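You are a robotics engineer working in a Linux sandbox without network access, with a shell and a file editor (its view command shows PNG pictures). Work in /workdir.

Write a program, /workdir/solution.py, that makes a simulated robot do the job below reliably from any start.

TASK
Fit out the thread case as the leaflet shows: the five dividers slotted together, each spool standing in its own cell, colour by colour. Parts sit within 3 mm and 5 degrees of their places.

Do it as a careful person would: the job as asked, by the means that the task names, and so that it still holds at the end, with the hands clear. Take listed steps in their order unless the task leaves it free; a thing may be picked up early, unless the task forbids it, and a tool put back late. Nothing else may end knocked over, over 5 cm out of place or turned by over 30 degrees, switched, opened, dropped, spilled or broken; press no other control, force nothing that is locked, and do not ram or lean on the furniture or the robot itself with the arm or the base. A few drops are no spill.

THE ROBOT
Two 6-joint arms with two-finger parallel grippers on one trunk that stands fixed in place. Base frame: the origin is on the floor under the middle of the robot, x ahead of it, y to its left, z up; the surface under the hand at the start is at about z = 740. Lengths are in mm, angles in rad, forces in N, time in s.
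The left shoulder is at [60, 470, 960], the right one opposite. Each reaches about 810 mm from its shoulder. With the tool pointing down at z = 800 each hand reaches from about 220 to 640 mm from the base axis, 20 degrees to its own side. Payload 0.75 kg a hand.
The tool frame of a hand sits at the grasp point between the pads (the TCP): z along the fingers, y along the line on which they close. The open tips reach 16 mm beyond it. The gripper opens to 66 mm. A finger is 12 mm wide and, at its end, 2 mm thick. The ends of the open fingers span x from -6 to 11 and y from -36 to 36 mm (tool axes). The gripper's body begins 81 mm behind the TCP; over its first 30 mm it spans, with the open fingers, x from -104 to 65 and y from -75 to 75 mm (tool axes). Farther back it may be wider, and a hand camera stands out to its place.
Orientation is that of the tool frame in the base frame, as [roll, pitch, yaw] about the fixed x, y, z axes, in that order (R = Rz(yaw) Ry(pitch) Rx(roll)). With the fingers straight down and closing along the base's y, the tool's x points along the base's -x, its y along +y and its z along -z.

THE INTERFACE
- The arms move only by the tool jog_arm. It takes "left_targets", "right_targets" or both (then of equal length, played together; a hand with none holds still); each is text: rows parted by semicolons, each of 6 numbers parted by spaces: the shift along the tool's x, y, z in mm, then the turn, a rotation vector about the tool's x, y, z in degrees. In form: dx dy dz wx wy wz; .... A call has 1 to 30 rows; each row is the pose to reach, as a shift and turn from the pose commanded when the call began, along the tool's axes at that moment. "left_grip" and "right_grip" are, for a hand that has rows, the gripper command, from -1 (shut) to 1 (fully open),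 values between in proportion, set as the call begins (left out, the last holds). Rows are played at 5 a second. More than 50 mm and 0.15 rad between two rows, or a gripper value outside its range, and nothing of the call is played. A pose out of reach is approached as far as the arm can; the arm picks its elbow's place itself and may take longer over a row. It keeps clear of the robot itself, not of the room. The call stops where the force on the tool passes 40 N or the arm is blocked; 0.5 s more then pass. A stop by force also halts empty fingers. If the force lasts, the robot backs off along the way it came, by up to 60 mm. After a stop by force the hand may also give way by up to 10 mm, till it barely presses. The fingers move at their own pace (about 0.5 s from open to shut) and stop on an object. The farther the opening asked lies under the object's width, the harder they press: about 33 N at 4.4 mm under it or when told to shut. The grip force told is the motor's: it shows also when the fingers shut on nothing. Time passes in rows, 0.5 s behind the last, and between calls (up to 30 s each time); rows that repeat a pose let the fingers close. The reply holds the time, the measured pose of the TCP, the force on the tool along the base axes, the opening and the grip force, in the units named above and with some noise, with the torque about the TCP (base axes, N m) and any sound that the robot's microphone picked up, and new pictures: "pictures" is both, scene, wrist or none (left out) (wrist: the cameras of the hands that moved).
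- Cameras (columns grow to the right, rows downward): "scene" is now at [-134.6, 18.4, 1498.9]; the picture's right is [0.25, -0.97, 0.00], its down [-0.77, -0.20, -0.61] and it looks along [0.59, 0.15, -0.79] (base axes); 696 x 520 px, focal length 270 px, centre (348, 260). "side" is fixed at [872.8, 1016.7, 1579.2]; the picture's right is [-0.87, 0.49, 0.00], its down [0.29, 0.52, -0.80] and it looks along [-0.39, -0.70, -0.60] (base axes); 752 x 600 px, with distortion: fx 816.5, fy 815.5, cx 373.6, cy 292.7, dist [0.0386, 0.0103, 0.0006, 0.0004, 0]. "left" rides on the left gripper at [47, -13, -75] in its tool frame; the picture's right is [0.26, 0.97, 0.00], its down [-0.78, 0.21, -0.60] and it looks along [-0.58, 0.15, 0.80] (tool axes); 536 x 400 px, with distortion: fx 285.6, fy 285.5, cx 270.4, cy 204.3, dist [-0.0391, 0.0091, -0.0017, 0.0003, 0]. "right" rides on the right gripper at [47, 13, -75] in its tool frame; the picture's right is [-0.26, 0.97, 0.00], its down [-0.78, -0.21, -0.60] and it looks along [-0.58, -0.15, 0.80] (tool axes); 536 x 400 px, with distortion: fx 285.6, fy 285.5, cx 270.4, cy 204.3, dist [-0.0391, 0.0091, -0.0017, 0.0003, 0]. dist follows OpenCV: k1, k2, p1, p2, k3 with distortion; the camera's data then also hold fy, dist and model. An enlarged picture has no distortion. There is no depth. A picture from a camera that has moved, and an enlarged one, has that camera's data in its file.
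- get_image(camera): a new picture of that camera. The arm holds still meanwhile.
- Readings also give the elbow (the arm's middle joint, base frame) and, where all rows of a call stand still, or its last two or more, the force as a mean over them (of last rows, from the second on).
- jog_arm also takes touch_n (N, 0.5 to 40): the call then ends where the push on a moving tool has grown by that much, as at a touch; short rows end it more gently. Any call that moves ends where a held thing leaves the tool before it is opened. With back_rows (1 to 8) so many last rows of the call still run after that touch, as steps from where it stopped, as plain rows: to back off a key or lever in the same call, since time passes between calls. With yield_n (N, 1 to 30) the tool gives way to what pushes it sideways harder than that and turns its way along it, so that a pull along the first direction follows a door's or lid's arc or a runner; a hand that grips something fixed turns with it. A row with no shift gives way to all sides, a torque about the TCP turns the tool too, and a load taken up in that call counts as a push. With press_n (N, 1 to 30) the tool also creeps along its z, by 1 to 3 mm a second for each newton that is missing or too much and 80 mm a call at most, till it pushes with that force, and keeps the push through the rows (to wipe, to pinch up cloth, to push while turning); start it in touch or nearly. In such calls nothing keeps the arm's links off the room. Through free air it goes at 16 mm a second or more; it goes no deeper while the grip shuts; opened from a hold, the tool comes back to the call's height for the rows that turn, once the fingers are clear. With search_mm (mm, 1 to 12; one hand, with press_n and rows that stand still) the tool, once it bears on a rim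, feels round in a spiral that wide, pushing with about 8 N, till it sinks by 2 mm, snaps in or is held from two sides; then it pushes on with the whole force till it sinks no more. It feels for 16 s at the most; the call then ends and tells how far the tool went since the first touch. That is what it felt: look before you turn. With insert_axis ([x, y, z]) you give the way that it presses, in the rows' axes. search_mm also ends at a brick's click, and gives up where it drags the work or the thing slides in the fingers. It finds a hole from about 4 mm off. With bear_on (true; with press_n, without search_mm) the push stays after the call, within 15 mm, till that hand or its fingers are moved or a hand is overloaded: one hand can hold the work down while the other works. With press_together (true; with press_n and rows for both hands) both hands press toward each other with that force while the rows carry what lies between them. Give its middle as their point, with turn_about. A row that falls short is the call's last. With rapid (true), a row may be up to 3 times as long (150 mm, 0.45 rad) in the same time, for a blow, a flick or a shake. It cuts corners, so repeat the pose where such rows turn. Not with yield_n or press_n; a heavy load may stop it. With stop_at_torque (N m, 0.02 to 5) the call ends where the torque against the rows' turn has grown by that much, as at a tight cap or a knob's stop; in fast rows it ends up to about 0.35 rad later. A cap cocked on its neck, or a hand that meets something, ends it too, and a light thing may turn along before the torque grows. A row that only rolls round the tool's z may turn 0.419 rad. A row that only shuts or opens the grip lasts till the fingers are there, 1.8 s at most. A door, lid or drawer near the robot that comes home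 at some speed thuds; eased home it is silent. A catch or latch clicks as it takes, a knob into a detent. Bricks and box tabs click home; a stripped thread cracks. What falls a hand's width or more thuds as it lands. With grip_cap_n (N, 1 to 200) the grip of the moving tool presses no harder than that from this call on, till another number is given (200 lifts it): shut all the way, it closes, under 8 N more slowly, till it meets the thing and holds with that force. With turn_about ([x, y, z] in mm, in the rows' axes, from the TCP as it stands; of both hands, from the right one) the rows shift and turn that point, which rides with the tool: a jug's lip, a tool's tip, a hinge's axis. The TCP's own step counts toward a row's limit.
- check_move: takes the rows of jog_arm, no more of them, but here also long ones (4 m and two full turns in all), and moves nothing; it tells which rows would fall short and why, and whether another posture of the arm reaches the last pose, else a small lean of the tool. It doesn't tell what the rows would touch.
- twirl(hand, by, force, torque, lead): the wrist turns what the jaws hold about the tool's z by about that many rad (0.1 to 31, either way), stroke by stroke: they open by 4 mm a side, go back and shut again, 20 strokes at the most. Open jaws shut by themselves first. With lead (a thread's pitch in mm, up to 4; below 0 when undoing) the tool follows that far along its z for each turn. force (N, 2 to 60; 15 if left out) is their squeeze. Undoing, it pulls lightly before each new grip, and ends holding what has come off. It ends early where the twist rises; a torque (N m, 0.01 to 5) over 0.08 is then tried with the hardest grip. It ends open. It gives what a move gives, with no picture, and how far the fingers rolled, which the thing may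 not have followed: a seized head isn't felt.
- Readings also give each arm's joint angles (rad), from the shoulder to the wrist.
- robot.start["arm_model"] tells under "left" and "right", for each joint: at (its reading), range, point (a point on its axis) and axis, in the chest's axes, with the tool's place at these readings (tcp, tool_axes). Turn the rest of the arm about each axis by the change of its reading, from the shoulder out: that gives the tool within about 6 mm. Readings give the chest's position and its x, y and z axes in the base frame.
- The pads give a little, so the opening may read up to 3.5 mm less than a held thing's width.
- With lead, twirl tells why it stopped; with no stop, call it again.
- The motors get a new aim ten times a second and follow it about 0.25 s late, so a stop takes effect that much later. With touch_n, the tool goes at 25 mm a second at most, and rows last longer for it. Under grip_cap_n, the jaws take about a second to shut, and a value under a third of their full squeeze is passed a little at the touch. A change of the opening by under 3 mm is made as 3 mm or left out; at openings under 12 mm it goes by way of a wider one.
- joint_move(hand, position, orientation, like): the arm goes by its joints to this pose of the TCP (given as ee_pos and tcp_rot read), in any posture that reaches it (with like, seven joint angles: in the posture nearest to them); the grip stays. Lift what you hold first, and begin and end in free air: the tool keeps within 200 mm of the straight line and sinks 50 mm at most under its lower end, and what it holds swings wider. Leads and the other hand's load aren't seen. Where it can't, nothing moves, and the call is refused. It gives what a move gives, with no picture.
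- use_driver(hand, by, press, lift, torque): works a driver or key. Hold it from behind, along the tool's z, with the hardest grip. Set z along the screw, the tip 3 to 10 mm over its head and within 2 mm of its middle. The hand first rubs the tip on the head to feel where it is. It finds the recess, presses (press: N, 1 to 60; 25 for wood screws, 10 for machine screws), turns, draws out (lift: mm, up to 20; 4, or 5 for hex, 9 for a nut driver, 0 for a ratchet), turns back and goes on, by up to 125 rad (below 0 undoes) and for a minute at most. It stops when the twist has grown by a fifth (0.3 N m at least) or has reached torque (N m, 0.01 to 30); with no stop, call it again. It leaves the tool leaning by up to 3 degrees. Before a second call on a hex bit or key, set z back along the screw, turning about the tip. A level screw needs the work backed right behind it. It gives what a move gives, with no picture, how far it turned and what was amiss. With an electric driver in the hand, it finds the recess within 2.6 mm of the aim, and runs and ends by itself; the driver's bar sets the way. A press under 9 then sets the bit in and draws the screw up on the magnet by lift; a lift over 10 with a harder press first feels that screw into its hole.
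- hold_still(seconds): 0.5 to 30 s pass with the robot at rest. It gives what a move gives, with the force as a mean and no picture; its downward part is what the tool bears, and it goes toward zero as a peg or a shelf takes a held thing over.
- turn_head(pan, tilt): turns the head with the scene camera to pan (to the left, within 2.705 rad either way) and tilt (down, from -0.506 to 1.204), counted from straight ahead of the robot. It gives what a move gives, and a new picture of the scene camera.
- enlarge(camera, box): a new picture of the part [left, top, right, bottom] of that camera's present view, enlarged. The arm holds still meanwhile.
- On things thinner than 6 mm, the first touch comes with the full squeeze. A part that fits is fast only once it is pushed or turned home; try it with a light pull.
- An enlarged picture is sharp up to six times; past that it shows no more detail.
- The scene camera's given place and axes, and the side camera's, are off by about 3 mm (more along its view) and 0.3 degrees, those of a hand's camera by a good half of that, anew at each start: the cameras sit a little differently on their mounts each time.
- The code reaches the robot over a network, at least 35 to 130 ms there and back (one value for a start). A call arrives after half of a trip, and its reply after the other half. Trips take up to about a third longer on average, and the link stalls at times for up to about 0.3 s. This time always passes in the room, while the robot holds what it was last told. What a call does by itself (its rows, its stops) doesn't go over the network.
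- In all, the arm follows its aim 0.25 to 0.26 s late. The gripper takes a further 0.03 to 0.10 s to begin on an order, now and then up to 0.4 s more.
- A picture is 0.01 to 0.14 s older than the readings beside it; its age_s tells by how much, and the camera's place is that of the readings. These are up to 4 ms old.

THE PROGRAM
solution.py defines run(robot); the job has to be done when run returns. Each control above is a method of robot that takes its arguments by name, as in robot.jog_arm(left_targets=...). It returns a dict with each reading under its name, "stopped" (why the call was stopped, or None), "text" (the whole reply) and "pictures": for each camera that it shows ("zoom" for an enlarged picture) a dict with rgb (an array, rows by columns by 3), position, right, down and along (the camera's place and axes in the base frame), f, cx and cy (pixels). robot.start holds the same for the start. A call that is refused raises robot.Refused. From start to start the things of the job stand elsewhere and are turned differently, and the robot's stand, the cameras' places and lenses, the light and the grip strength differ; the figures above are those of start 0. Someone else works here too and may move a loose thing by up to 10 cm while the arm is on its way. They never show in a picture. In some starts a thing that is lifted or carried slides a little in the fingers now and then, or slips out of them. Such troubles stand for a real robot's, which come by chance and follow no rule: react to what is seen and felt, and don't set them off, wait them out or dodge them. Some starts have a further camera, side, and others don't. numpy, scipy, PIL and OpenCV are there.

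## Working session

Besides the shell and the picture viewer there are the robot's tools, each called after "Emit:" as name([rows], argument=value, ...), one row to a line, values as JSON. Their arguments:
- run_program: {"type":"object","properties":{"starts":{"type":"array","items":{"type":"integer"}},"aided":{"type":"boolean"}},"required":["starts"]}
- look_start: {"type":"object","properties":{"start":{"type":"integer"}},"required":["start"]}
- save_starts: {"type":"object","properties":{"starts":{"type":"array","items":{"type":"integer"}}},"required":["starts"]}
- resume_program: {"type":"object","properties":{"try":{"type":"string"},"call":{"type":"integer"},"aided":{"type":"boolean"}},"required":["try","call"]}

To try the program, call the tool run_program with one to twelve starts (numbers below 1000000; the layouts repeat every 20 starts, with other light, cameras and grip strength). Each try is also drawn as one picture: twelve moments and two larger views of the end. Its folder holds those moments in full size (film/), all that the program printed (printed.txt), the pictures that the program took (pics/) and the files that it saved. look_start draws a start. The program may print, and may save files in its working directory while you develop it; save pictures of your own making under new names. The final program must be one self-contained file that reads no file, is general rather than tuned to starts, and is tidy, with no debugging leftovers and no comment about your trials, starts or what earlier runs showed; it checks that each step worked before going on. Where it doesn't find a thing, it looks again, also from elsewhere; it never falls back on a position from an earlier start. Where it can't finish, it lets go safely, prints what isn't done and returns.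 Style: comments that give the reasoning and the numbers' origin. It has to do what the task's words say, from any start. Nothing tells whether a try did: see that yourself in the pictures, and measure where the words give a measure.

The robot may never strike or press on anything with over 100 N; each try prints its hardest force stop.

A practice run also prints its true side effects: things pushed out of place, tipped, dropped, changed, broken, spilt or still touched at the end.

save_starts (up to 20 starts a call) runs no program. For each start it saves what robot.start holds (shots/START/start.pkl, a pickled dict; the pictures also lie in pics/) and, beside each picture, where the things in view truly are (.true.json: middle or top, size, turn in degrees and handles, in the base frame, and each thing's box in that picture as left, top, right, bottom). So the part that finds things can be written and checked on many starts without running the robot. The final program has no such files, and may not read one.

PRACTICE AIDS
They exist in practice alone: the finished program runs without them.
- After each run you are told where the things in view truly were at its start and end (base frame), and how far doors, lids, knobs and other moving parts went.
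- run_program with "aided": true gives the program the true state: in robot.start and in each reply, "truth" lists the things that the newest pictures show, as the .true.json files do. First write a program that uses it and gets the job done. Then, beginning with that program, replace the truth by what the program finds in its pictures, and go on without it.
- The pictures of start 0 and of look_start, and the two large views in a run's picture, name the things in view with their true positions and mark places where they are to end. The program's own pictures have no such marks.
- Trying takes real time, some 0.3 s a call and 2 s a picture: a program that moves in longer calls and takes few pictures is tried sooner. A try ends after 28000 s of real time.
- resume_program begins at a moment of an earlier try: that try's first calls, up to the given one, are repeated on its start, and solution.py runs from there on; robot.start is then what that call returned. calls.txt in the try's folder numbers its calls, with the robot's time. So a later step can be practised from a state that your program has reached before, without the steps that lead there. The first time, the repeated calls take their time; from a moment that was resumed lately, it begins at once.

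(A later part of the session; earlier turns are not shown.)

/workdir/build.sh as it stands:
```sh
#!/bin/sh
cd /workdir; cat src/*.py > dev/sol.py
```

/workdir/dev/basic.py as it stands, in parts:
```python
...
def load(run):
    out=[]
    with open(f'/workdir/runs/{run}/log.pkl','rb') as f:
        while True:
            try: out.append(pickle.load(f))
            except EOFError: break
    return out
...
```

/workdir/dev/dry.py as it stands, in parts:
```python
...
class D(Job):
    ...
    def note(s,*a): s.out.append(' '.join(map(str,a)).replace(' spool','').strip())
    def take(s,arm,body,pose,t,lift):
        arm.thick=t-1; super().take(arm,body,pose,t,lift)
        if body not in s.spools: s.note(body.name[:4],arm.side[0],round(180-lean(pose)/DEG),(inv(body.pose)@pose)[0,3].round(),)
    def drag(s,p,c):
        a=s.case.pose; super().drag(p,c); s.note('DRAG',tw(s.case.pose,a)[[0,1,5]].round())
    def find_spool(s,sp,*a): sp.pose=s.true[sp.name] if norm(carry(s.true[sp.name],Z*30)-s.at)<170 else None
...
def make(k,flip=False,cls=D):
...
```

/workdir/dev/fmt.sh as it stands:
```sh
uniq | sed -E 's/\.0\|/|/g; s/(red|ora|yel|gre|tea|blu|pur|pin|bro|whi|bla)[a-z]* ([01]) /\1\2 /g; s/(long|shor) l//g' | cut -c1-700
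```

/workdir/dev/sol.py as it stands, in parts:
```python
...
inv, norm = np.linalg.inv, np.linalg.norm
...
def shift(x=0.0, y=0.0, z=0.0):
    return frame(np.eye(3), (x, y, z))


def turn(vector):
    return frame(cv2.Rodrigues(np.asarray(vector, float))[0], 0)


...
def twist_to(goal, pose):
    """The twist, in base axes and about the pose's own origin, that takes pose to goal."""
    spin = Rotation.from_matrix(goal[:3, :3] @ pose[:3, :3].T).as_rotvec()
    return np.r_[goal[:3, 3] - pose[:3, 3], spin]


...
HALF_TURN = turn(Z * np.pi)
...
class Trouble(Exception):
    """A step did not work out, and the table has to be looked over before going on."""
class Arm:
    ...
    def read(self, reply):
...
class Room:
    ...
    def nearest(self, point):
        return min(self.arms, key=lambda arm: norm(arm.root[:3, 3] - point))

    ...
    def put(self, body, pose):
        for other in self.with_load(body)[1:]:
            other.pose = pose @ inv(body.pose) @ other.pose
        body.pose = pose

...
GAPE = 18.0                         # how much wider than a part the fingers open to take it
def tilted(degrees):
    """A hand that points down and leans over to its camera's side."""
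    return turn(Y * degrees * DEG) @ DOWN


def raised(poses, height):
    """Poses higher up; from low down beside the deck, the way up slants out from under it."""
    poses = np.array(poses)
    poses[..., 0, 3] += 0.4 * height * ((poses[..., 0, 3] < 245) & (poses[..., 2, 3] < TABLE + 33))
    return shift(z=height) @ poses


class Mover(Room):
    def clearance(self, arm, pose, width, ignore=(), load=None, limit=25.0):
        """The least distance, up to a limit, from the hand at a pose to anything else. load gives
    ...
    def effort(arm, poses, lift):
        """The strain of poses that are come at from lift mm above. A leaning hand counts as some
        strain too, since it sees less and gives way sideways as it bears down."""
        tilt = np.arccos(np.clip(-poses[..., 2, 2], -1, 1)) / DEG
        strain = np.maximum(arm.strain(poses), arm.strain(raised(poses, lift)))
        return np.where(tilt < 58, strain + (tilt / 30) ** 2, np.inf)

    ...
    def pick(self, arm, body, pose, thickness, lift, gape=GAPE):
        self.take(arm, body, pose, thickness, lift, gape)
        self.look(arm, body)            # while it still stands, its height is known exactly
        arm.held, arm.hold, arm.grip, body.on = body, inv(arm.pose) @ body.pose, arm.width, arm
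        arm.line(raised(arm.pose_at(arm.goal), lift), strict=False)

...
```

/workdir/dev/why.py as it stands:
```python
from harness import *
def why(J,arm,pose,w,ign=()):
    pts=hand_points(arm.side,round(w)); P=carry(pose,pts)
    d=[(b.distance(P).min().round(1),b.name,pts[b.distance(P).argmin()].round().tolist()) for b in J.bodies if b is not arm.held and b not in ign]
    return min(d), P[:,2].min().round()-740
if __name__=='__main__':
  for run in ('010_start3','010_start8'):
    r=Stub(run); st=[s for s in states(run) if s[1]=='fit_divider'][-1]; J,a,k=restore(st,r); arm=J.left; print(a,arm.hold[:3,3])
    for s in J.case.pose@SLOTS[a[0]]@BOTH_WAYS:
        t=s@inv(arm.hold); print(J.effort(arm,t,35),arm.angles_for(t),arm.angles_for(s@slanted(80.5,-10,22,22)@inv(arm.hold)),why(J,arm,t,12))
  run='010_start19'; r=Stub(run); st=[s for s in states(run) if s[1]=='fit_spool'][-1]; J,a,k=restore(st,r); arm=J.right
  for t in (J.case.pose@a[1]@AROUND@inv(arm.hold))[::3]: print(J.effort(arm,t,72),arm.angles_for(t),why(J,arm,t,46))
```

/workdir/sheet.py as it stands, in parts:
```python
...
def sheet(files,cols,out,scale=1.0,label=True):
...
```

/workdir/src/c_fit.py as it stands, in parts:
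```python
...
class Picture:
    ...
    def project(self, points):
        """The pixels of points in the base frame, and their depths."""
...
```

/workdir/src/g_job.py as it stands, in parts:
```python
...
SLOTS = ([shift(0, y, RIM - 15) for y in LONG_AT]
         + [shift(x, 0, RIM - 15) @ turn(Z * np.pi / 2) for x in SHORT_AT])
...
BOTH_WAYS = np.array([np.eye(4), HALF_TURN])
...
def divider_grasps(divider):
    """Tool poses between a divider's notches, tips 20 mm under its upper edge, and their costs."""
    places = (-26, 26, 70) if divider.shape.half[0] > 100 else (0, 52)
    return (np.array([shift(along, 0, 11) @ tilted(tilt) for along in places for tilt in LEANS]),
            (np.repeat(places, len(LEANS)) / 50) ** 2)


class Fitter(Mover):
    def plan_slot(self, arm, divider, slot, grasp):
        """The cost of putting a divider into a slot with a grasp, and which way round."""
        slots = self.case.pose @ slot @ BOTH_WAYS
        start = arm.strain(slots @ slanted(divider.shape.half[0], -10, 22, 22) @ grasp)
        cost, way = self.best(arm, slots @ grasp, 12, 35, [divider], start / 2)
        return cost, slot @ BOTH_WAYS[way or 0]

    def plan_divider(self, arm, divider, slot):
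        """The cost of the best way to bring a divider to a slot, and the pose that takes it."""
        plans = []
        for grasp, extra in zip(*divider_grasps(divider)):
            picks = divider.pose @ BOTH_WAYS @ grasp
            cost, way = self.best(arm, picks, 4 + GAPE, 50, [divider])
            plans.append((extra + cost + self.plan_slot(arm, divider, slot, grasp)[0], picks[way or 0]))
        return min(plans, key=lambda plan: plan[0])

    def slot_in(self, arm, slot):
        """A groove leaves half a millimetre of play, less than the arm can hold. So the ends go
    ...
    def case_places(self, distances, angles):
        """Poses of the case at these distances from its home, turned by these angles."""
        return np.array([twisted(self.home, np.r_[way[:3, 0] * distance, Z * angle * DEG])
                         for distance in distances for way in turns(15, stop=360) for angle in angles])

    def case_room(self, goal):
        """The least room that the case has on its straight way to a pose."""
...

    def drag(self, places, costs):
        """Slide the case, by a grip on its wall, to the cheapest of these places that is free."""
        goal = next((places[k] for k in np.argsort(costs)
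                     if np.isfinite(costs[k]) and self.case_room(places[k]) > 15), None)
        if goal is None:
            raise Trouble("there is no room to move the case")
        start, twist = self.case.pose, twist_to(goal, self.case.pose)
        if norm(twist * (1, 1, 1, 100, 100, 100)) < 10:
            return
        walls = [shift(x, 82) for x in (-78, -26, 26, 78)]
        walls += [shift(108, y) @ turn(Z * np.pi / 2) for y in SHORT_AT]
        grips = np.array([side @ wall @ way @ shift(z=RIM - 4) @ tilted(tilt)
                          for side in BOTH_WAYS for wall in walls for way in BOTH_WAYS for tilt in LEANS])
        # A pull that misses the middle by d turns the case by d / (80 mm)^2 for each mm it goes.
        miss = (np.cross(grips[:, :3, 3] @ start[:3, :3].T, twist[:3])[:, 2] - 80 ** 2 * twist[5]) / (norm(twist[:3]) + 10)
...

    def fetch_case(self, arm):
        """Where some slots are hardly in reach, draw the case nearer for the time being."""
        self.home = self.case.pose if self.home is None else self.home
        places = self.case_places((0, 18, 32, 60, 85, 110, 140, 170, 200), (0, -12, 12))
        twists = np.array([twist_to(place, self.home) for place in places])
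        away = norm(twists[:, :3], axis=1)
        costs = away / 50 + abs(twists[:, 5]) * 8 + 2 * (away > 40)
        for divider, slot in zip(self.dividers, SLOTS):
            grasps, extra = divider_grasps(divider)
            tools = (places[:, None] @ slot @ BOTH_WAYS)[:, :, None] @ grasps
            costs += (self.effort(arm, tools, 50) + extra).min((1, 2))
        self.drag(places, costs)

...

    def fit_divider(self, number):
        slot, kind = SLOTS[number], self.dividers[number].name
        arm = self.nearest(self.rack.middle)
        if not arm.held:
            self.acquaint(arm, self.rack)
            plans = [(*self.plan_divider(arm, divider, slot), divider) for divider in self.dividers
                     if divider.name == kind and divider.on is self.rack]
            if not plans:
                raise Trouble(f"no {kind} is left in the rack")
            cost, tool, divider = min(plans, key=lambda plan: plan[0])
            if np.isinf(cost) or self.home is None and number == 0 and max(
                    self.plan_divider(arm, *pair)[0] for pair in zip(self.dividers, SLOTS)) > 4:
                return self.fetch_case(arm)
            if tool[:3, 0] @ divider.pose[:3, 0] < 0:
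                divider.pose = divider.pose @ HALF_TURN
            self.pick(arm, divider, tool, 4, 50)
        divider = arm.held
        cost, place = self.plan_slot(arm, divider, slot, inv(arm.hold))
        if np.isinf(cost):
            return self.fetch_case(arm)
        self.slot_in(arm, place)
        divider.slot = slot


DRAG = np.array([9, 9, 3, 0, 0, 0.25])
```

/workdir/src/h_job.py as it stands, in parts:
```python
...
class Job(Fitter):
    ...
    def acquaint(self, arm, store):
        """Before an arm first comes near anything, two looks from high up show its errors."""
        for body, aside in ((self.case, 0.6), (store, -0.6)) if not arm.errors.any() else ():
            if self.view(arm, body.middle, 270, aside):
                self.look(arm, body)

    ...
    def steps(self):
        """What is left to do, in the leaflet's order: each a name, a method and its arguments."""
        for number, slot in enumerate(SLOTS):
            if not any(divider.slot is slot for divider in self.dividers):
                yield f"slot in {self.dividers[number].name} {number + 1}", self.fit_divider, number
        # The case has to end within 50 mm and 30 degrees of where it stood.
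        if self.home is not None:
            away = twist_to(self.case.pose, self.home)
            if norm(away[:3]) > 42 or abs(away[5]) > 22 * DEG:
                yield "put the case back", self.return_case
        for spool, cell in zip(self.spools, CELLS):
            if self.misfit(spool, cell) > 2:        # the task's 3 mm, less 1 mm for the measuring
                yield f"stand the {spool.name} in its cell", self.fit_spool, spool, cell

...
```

```bash
cd /workdir && python - <<'E'
p='dev/dry.py'; s=open(p).read()
s=s.replace("pose,t,lift)","pose,t,*a)").replace("[-600:]","[-200:]"); open(p,'w').write(s)
p='src/g_job.py'; s=open(p).read()
old=s[s.index("    def drag("):s.index("        start, twist = self.case.pose, twist_to(goal")]
new='''    def drag(self, goal):
        """Slide the case to a pose by a grip on its wall."""
'''
s=s.replace(old,new)
old=s[s.index("    def fetch_case("):s.index("    def fit_divider(")]
new='''    def free_places(self, places, costs):
        """The numbers of the places that the case can be slid to, the cheapest first."""
        return (k for k in np.argsort(costs) if np.isfinite(costs[k]) and self.case_room(places[k]) > 15)

    def fetch_case(self, arm, pairs):
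        """Draw the case to where the arm can bring each of these dividers to its slot with ease."""
        start = self.case.pose
        self.home = start if self.home is None else self.home
        places = self.case_places((18, 32, 60, 85, 110, 140, 170, 200), (0, -12, 12))
        twists = np.array([twist_to(place, self.home) for place in places])
        away = norm(twists[:, :3], axis=1)
        costs = away / 50 + abs(twists[:, 5]) * 8 + 2 * (away > 40)
        rough = costs.copy()
        for divider, slot in pairs:
            grasps, extra = divider_grasps(divider)
            tools = (places[:, None] @ slot @ BOTH_WAYS)[:, :, None] @ grasps
            rough += (self.effort(arm, tools, 50) + extra).min((1, 2))
        best = (np.inf, None)
        for k in itertools.islice(self.free_places(places, rough), 20):
            if rough[k] < best[0]:
                self.put(self.case, places[k])
                best = min(best, (costs[k] + sum(self.plan_divider(arm, *pair)[0] for pair in pairs), k),
                           key=lambda option: option[0])
                self.put(self.case, start)
        if best[1] is None:
            raise Trouble("the case cannot be brought within reach")
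        self.drag(places[best[1]])

    def return_case(self):
        places = self.case_places((0, 15, 28), (0, -10, 10))
        ways = [norm(twist_to(place, self.case.pose) * (1, 1, 1, 0, 0, 150)) for place in places]
        self.drag(next((places[k] for k in self.free_places(places, ways)), self.home))

'''
s=s.replace(old,new)
old=s[s.index("    def fit_divider("):s.index("DRAG = ")]
new='''    def fit_divider(self, number):
        slot, arm = SLOTS[number], self.nearest(self.rack.middle)
        self.acquaint(arm, self.rack)
        # Dividers of a kind are alike, so each open slot gets the next one that is at hand.
        pairs = list(zip(sorted((divider for divider in self.dividers if divider.slot is None),
                                key=lambda divider: (divider.name, divider is not arm.held)),
                         (other for other in SLOTS if not self.filled(other))))
        divider = pairs[0][0]
        if divider.on not in (arm, self.rack):
            raise Trouble(f"the {divider.name} is not in the rack")
        cost, tool = self.plan_divider(arm, divider, slot)
        if cost > 12 or number == 0 and self.home is None and any(
                self.plan_divider(arm, *pair)[0] > 3 for pair in pairs):
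            self.fetch_case(arm, pairs)
            cost, tool = self.plan_divider(arm, divider, slot)
        if np.isinf(cost):
            raise Trouble(f"the {divider.name} or its slot is out of reach")
        if not arm.held:
            if tool[:3, 0] @ divider.pose[:3, 0] < 0:
                divider.pose = divider.pose @ HALF_TURN
            self.pick(arm, divider, tool, 4, 50)
        self.slot_in(arm, self.plan_slot(arm, divider, slot, inv(arm.hold))[1])
        divider.slot = slot

    def filled(self, slot):
        return any(divider.slot is slot for divider in self.dividers)


'''
s=s.replace(old,new)
s=s.replace('''    places = (-26, 26, 70) if''','''    if isinstance(divider.on, Arm):
        return inv(divider.on.hold)[None], np.zeros(1)
    places = (-26, 26, 70) if''').replace("cost, way = self.best(arm, picks, 4 + GAPE, 50, [divider])","cost, way = (0, 0) if divider is arm.held else self.best(arm, picks, 4 + GAPE, 50, [divider])")
open(p,'w').write(s)
p='src/h_job.py'; s=open(p).read()
s=s.replace("if not any(divider.slot is slot for divider in self.dividers):","if not self.filled(slot):");open(p,'w').write(s)
E
./build.sh; cd dev; (python dry.py 0 20 10 7 > /tmp/a.txt 2>&1 & python dry.py 13 33 15 35 >/tmp/b.txt 2>&1; wait); cat /tmp/a.txt /tmp/b.txt | sh fmt.sh | cut -c1-330
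```

```text
== 0 [0.7, 0.7, 0.4, 0.4, 0.4]
 0 26| 0 -26| 0 0| 0 0| 0 -0|red1 12 1.7|ora1 21 3|yel1 12 4.3 [280. -70.]|yel0 12 1.7|gre1 0 4.0 [280. -70.]|gre0 12 1.7|tea1 12 1.7|blu1 105 4.7 [ 469. -434.] L|blu1 50 9.3 [280. -70.]|blu0 12 1.7|pur1 0 4.0 [280. -70.]|pur0 12 1.7|pin1 0 4.0 [280. -70.]|pin0 12 1.7|bro1 12 1.7|whi1 12 2.2|gre1 28 4|bla1 0 4.3 [280. -70.]|bla0
== 20 [0.7, 0.7, 0.4, 0.4, 0.4]
 0 26| 0 -26| 0 0| 0 0| 0 -0|red1 12 1.7|ora1 21 3|yel1 12 4.3 [280. -70.]|yel0 12 1.7|gre1 0 4.0 [280. -70.]|gre0 12 1.7|tea1 12 1.7|blu1 -42 11.5 [280. -70.]|blu0 12 1.7|pur1 0 4.0 [280. -70.]|pur0 12 1.7|pin1 0 4.0 [280. -70.]|pin0 12 1.7|bro1 12 1.7|whi1 12 2.2|gre1 28 4|bla1 0 4.3 [280. -70.]|bla0 12 2.0 cpu 21 sim 742
== 10 [0.7, 6.5, 2.3, 1.5, 0.7]
~~~~~~^^^^^^^^^^^^
  File "/workdir/dev/sol.py", line 1460, in fetch_case
    self.drag(places[best[1]])
    ~~~~~~~~~^^^^^^^^^^^^^^^^^
TypeError: D.drag() missing 1 required positional argument: 'c'

 cpu 11 sim 31
== 7 [5.4, inf, 6.0, inf, inf]
~~~~~~^^^^^^^^^^^^
  File "/workdir/dev/sol.py", line 1460, in fetch_case
    self.drag(places[best[1]])
    ~~~~~~~~~^^^^^^^^^^^^^^^^^
TypeError: D.drag() missing 1 required positional argument: 'c'

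 cpu 6 sim 31
== 13 [13.1, 1.7, 1.5, 2.8, 11.1]
~~~~~~^^^^^^^^^^^^
  File "/workdir/dev/sol.py", line 1460, in fetch_case
    self.drag(places[best[1]])
    ~~~~~~~~~^^^^^^^^^^^^^^^^^
TypeError: D.drag() missing 1 required positional argument: 'c'

 cpu 8 sim 31
== 33 [13.1, 1.7, 1.5, 2.8, 11.1]
~~~~~~^^^^^^^^^^^^
  File "/workdir/dev/sol.py", line 1460, in fetch_case
    self.drag(places[best[1]])
    ~~~~~~~~~^^^^^^^^^^^^^^^^^
TypeError: D.drag() missing 1 required positional argument: 'c'

 cpu 8 sim 31
== 15 [2.4, inf, 5.2, 2.8, 1.1]
~~~~~~^^^^^^^^^^^^
  File "/workdir/dev/sol.py", line 1460, in fetch_case
    self.drag(places[best[1]])
    ~~~~~~~~~^^^^^^^^^^^^^^^^^
TypeError: D.drag() missing 1 required positional argument: 'c'

 cpu 13 sim 31
== 35 [2.4, inf, 5.2, 2.8, 1.1]
~~~~~~^^^^^^^^^^^^
  File "/workdir/dev/sol.py", line 1460, in fetch_case
    self.drag(places[best[1]])
    ~~~~~~~~~^^^^^^^^^^^^^^^^^
TypeError: D.drag() missing 1 required positional argument: 'c'

 cpu 12 sim 31
```

```bash
cd /workdir/dev; sed -i 's/def drag(s,p,c)/def drag(s,p)/; s/drag(p,c)/drag(p)/' dry.py; (python dry.py 10 7 4 > /tmp/a.txt 2>&1 & python dry.py 13 33 15 35 >/tmp/b.txt 2>&1; wait); cat /tmp/a.txt /tmp/b.txt | sh fmt.sh | cut -c1-290
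```

```text
== 10 [0.7, 6.5, 2.3, 1.5, 0.7]
case l 0 26|DRAG [-16.  28.   0.]| 0 -26| 0 -26| 0 0| 0 0| 0 0|red1 12 1.7|ora1 12 1.7|yel1 12 1.7|gre1 12 1.7|tea1 90 4.1 [ 469. -476.] L|tea1 50 9.5 [ 525. -455.]|tea1 21 2.3|blu1 -105 8.8 [ 469. -434.] L|blu1 50 8.9 [ 525. -455.]|blu1 12 1.7|pur1 12 1.7|pin1 12 1.7|bro1 28 3.6|whi1 21 2
== 7 [5.4, inf, 6.0, inf, inf]
While trying to stand the orange spool in its cell: the orange spool or its cell is out of reach
Not done: stand the orange spool in its cell and all after it
case r 0 78|DRAG [-60.  60.   0.]| 12 26| 22 26| 12 0| 22 0| 30 52|case r 0 -78|DRAG [ 40. -40.   0.]|red1 12 1.7 cpu 19 sim 401
== 4 [inf, inf, 7.1, inf, inf]
case r 12 26|DRAG [-193.   52.    0.]| 0 -26| 0 26| 0 0| 0 0| 12 0|case l 12 -26|DRAG [166. -45.   0.]|red1 0 6.9 [ 315. -140.]|red0 35 4.8|ora1 35 7.4|yel1 28 3.7|gre1 21 2.4|tea1 0 5.1 [315. -70.]|tea0 21 2.7|blu1 28 4.1|pur1 21 2.4|pin1 12 1.7|bro1 0 3.9 [315. -35.]|bro0 12 1.7|whi1 21 
== 13 [13.1, 1.7, 1.5, 2.8, 11.1]
While trying to stand the orange spool in its cell: the orange spool or its cell is out of reach
Not done: stand the orange spool in its cell and all after it
case r 0 26|DRAG [ 0. 85.  0.]| 0 26| 0 -26| 0 0| 0 0| 0 0|case r 0 26|DRAG [ -0. -57.   0.]|red1 12 1.7 cpu 22 sim 368
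== 33 [13.1, 1.7, 1.5, 2.8, 11.1]
While trying to stand the orange spool in its cell: the orange spool or its cell is out of reach
Not done: stand the orange spool in its cell and all after it
case r 0 26|DRAG [ 0. 85.  0.]| 0 26| 0 -26| 0 0| 0 0| 0 0|case r 0 26|DRAG [ -0. -57.   0.]|red1 12 1.7 cpu 21 sim 368
== 15 [2.4, inf, 5.2, 2.8, 1.1]
While trying to stand the orange spool in its cell: the orange spool or its cell is out of reach
Not done: stand the orange spool in its cell and all after it
case l 0 26|DRAG [-43.  74.   0.]| 0 -26| 0 26| 0 0| 0 -0| 0 0|case r 0 -26|DRAG [ 29. -49.   0.]|red1 12 1.7 cpu 20 sim 374
== 35 [2.4, inf, 5.2, 2.8, 1.1]
While trying to stand the orange spool in its cell: the orange spool or its cell is out of reach
Not done: stand the orange spool in its cell and all after it
case l 0 26|DRAG [-43.  74.   0.]| 0 -26| 0 26| 0 0| 0 -0| 0 0|case r 0 -26|DRAG [ 29. -49.   0.]|red1 12 1.7 cpu 22 sim 374
```

```bash
cd /workdir && cat > dev/t1.py <<'E'
from why import why
from dry import *
ims=[]
for k in (7,13,15):
    L=load(SURVEY[k]); ims.append(gam(pic(L[22][3])['rgb']))
    if 'side' in L[0][3]['pictures']:
        p=Picture(pic(L[0][3],'side')); u=p.project(np.array([200,-450,770.]))[0][0].astype(int); im=gam(p.rgb)[max(u[1]-60,0):u[1]+60,max(0,u[0]-80):u[0]+80]; ims.append(cv2.resize(im,(536,400),interpolation=cv2.INTER_CUBIC))
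sheet(ims,3 if len(ims)>4 else 2,'../v/a.png')
for k,i in ((13,1),(15,1),(7,1)):
    J=make(k); sp=J.spools[i]; arm=J.right; out=[]
    for an in range(-140,141,10):
        for az in range(0,360,10):
            t=sp.pose@turn(Z*az*DEG)@shift(z=30)@tilted(an)@shift(z=-8); e=J.effort(arm,t,70)
            if np.isfinite(e) and abs(t[2,1])<.6: g=[J.clearance(arm,raised(t,h),46,[sp]) for h in (0,35,70)]; w=why(J,arm,raised(t,35*np.argmin(g)),46,[sp]); out.append((round(float(min(g)),1),an,az,round(float(e),1),int(np.argmin(g)),w[0][1:],float(w[1])))
    for o in sorted(out,reverse=True)[:3]: print(k,o)
E
rm -f v/*.png; cd dev; python t1.py
```

```text
13 (8.5, 90, 160, 0.4, 0, ('deck', [28.0, -54.0, -57.0]), 1.0)
13 (8.5, -90, 340, 0.4, 0, ('deck', [-28.0, 54.0, -57.0]), 1.0)
13 (7.2, 80, 160, 0.6, 0, ('deck', [0.0, -54.0, -57.0]), 1.0)
15 (13.8, -110, 0, 0.4, 0, ('deck', [52.0, -2.0, -68.0]), 8.0)
15 (12.7, 110, 190, 1.0, 0, ('grey spool', [28.0, -59.0, -69.0]), 4.0)
15 (11.2, -110, 350, 0.5, 0, ('deck', [52.0, -2.0, -68.0]), 4.0)
7 (11.8, -110, 0, 0.4, 0, ('deck', [52.0, -2.0, -68.0]), 8.0)
7 (10.1, -110, 350, 0.5, 0, ('deck', [52.0, -2.0, -68.0]), 4.0)
7 (6.4, 140, 160, 5.5, 0, ('board', [65.0, 13.0, -68.0]), 0.0)
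```

View /workdir/v/a.png

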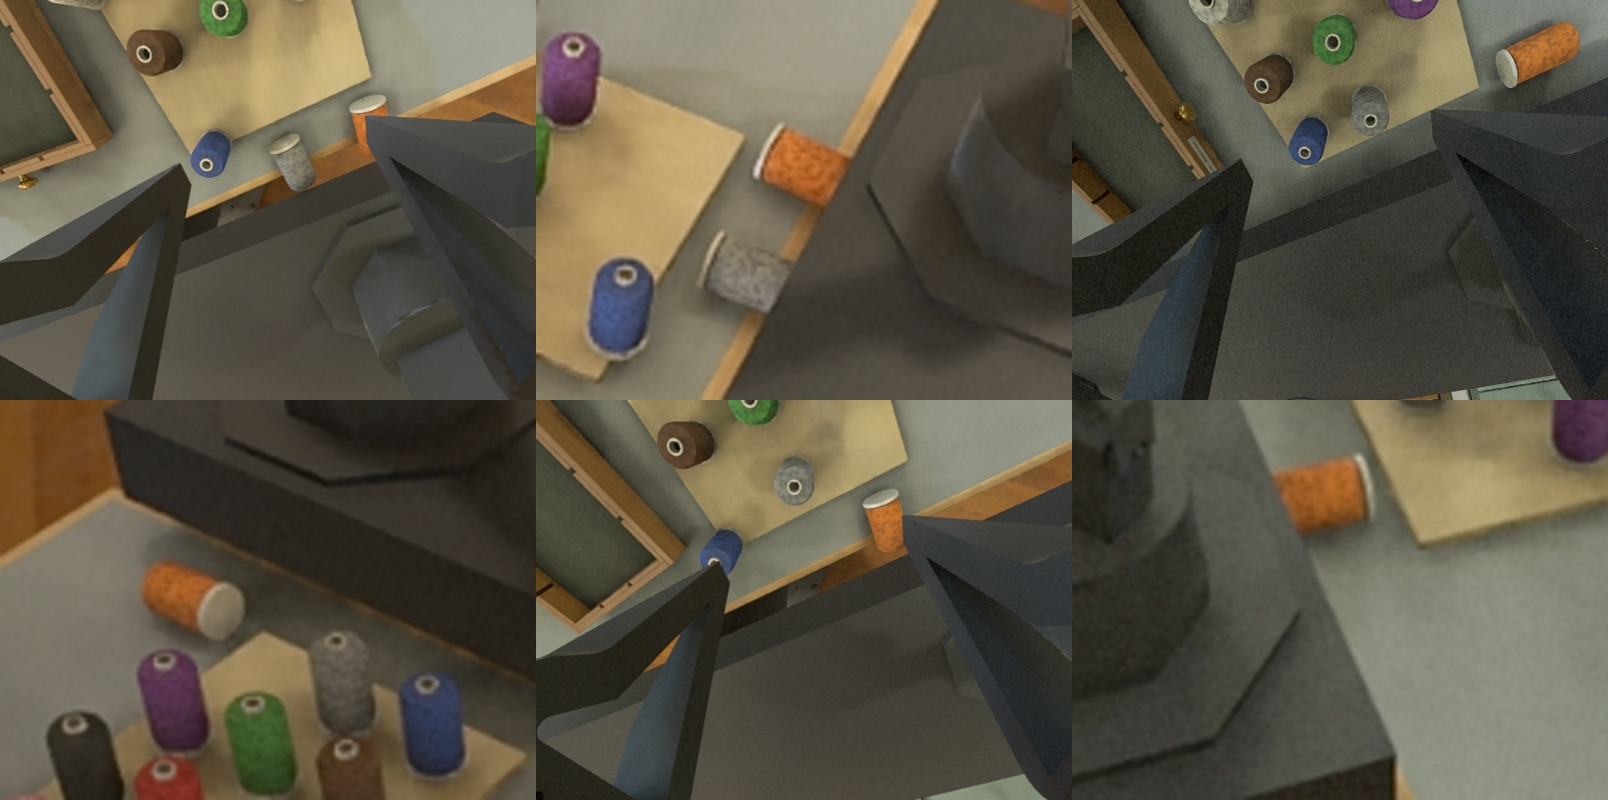

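```bash
cd /workdir && wc -l src/*.py && cat build.sh
```

```text
   68 src/a_head.py
  221 src/b_shapes.py
  248 src/c_fit.py
   81 src/c_gfind.py
  257 src/d_arm.py
  275 src/e_room.py
  142 src/f_moves.py
  204 src/g_job.py
  196 src/h_job.py
 1692 total
#!/bin/sh
cd /workdir; cat src/*.py > dev/sol.py
```

```bash
cd /workdir && cat src/h_job.py
```

```text
# ---------------------------------------------------------------------------------------------
# The spools, and the job as a whole.
# ---------------------------------------------------------------------------------------------

# Grasps across the thread, by the angle between the fingers and the spool's axis. From above they
# take it high up, which keeps them out of the cell; from the side they take it at the middle and
# with their tips, which keeps them off the table.
ANGLES = np.outer((0, 12, 21, 28, 35, 42, 50, 70, 90, 105, 120), (1, -1)).ravel()[1:]
STEEP = np.digitize(abs(ANGLES), (38, 55))
AROUND = np.array(turns(10, stop=360))
SPOOL_GRASPS = np.array([AROUND @ shift(z=(50, 38, 30)[kind]) @ tilted(angle) @ shift(z=(0, -2, -8)[kind])
                         for angle, kind in zip(ANGLES, STEEP)])
NARROW = 12.0                       # how much wider than a spool the fingers open where room is short
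GAPES = np.where(STEEP == 2, NARROW, GAPE)


class Job(Fitter):
    home = None                     # where the case stood before it was drawn nearer

    def acquaint(self, arm, store):
        """Before an arm first comes near anything, two looks from high up show its errors."""
        for body, aside in ((self.case, 0.6), (store, -0.6)) if not arm.errors.any() else ():
            if self.view(arm, body.middle, 270, aside):
                self.look(arm, body)

    def search(self, spool):
        """Find a spool with a hand's camera: where it seemed to be, then along the deck, which
        hides a strip of the table from the head, and then all over the table."""
        places = [] if spool.pose is None else [spool.middle]
        side = np.sign(self.board.middle[1])
        places += [np.array([x, side * y, TABLE]) for x in (215, 400, 600) for y in (440, 200, -40, -280)]
        for place in places:
            arm = self.nearest(place)
            self.acquaint(arm, self.board)
            if self.view(arm, place, 250):
                pictures = [self.look(arm)]
                spool.pose = None
                self.find_spool(spool, pictures, TopView(pictures, 3))
                if spool.pose is not None:
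                    spool.on = self.ground(spool.middle)[0]
                    return
        raise Trouble(f"the {spool.name} is not to be found")

    def free_spots(self, spool, rests):
        """Poses in which a spool could be left for a moment, each with a cost for being hemmed in."""
        points = TopView.grid(np.arange(280, 530, 35), np.arange(-455, 456, 35)).reshape(-1, 3) + Z * TABLE
        on_board = (abs(carry(inv(self.board.pose), points)[:, :2]) < self.board.shape.half[:2] - 25).all(1)
        points[on_board] += Z * PLANK
        room = np.min([np.where(on_board & (body is self.board), np.inf, body.distance(points + 4 * Z))
                       for body in self.bodies if body is not spool] + [-self.table.distance(points)], 0)
        return [(shift(*point) @ rest, (45 / gap) ** 2)
                for point, gap in zip(points, room) for rest in rests if gap > 32 + 20 * lean(rest)]

    def plan_way(self, spool, goal, spots):
        """The cheapest way to the goal, straight or by way of one of the spots; with no goal, to
        any spot from which the spool can be stood up. The room for the hand takes long to work
        out, so that is done only for the grasps of whichever way is the cheapest so far."""
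        places = np.array([spool.pose, spool.pose if goal is None else goal] + [pose for pose, _ in spots])
        tools = places[:, None, None] @ SPOOL_GRASPS
        uneven = (tools[..., 2, 1] / 0.2) ** 2          # one finger lower than the other
        costs = np.stack([(self.effort(arm, tools, 70) + uneven).min(2) for arm in self.arms], 1)
        if goal is None:
            costs[1] = np.where(STEEP < 2, 0, np.inf)
        detours, checked = np.array([np.inf, np.inf if goal is None else 0] + [2 + cost for _, cost in spots]), {}
        while True:
            there, onward = costs[0] + costs, costs + costs[1]
            onward[1] = 0
            total = there.min((1, 2)) + onward.min((1, 2)) + detours
            place = total.argmin()
            first, second = (np.unravel_index(leg[place].argmin(), leg.shape[1:]) for leg in (there, onward))
            needed = [(0, *first), (place, *first)] + [(place, *second), (1, *second)] * int(place > 1)
            needed = [key for key in needed if key not in checked and (key[0] != 1 or goal is not None)]
            if np.isinf(total[place]):
                return (np.inf,)
            if not needed:
                self.note(spool.name, first[0], ANGLES[first[1]], total[place].round(1), "" if place == 1 else places[place][:2, 3].round(), "L" * int(lean(places[place])))
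                return total[place], self.arms[first[0]], tools[0, first[1], checked[0, *first]], GAPES[first[1]], places[place]
            for key in needed:
                costs[key], checked[key] = self.best(self.arms[key[1]], tools[key[::2]],
                                                     THREAD + (NARROW if key[0] == 1 else GAPES[key[2]]), 70,
                                                     [spool], uneven[key[::2]])

    def plan_spool(self, spool, goal):
        """The arm, the pose that takes the spool, and where to put it: straight into its cell, or
        else, to be taken anew, upright or at least lying at a better place."""
        cost, *plan = self.plan_way(spool, goal, self.free_spots(spool, [np.eye(4)]))
        if cost > 14 and lean(spool.pose) > 1:
            cost, *plan = self.plan_way(spool, None, self.free_spots(spool, turns(45, stop=360) @ LYING))
        if np.isinf(cost):
            raise Trouble(f"the {spool.name} or its cell is out of reach")
        return plan

    def note(self, *words):
        pass

    def set_down(self, arm, place):
        """Lower the held spool onto a place, centre it just above, and let go."""
        spool, base = arm.held, self.ground(carry(place, arm.held.shape.middle))[0] or self.table
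        wanted = (self.case, spool) if base is self.case else (spool,)
        tools = place @ AROUND @ inv(arm.hold)
        _, number, gape = min(((*self.best(arm, tools, THREAD + gape, 72, (), (tools[:, 2, 1] / 0.2) ** 2 + 24 / gape), gape)
                               for gape in (GAPE, NARROW, 7)), key=lambda plan: plan[0])
        if number is None:
            raise Trouble(f"the {spool.name} cannot be set down as it is held")
        place = inv(base.pose) @ place @ AROUND[number]

        def tool(height):
            return raised(base.pose @ place @ inv(arm.hold), height)

        self.go(arm, tool(72))
        self.look(arm, *wanted, wide=True)
        arm.settle(tool(40), 3)
        arm.settle(tool(9), 3)
        self.look(arm, *wanted)
        within = 1.1 if base is self.case else 4
        for _ in range(4):
            arm.settle(tool(2), within, 6)
            self.look(arm, *wanted)
            off = spool.middle - carry(base.pose @ place, spool.shape.middle)
            if norm(off[:2]) < within and off[2] < 4:
                break
        self.let_go(arm, gape + 1, 60)
        spool.pose = shift(*off[:2]) @ base.pose @ place
        self.look(arm, *wanted)

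    def misfit(self, spool, cell):
        """How far a spool's foot or top is from where it belongs."""
        if spool.pose is None or spool.on is not self.case:
            return np.inf
        ends = np.outer((0, SPOOL_HEIGHT), Z)
        return norm(carry(inv(self.case.pose @ cell) @ spool.pose, ends) - ends, axis=1).max()

    def fit_spool(self, spool, cell):
        self.acquaint(self.nearest(self.board.middle), self.board)
        arm, place = spool.on, self.case.pose @ cell
        if self.misfit(spool, cell) < 6:                # nearly right: measure again before meddling
            arm = self.nearest(spool.middle)
            if self.view(arm, spool.middle, 190):
                self.look(arm, self.case, spool)
            if self.misfit(spool, cell) < 2:
                return
        if spool.on not in self.arms:
            if spool.pose is None or lean(spool.pose) > 1:
                self.search(spool)
            arm, tool, gape, place = self.plan_spool(spool, self.case.pose @ cell)
            self.pick(arm, spool, tool, THREAD, 70, gape)
        self.set_down(arm, self.case.pose @ cell if self.ground(place[:3, 3])[0] is self.case else place)

    def steps(self):
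        """What is left to do, in the leaflet's order: each a name, a method and its arguments."""
        for number, slot in enumerate(SLOTS):
            if not self.filled(slot):
                yield f"slot in {self.dividers[number].name} {number + 1}", self.fit_divider, number
        # The case has to end within 50 mm and 30 degrees of where it stood.
        if self.home is not None:
            away = twist_to(self.case.pose, self.home)
            if norm(away[:3]) > 42 or abs(away[5]) > 22 * DEG:
                yield "put the case back", self.return_case
        for spool, cell in zip(self.spools, CELLS):
            if self.misfit(spool, cell) > 2:        # the task's 3 mm, less 1 mm for the measuring
                yield f"stand the {spool.name} in its cell", self.fit_spool, spool, cell

    def withdraw(self):
        """Take the hands out of whatever they were at; what they still hold stays in them."""
        for arm in self.arms:
            if norm(arm.goal - arm.rest) > 0.01:
                arm.follow([arm.q] * 3, push=TOUCHING)
                if arm.held and arm.width < arm.grip - 2:
                    arm.held.pose = arm.held.on = arm.held = None
                if arm.held:
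                    arm.line(raised(arm.pose, max(0, TABLE + 130 - arm.pose[2, 3])), strict=False)
                else:
                    self.let_go(arm, 10, max(0, TABLE + 120 - arm.pose[2, 3]))
                    self.park(arm)

    def work(self):
        tries = collections.Counter()
        while max(tries.values(), default=0) < 9:
            name = "look the table over"
            try:
                self.withdraw()
                self.survey()
                if not any(self.steps()):
                    return
                while (step := next(self.steps(), None)) and tries[step[0]] < 9:
                    name, method, *arguments = step
                    method(*arguments)
                    tries[name] += 1
            except (Trouble, self.robot.Refused) as trouble:
                tries[name] += 1
                print(f"While trying to {name}: {trouble}")
        print("Not done:", next(self.steps())[0], "and all after it")


def run(robot):
    Job(robot).work()
```

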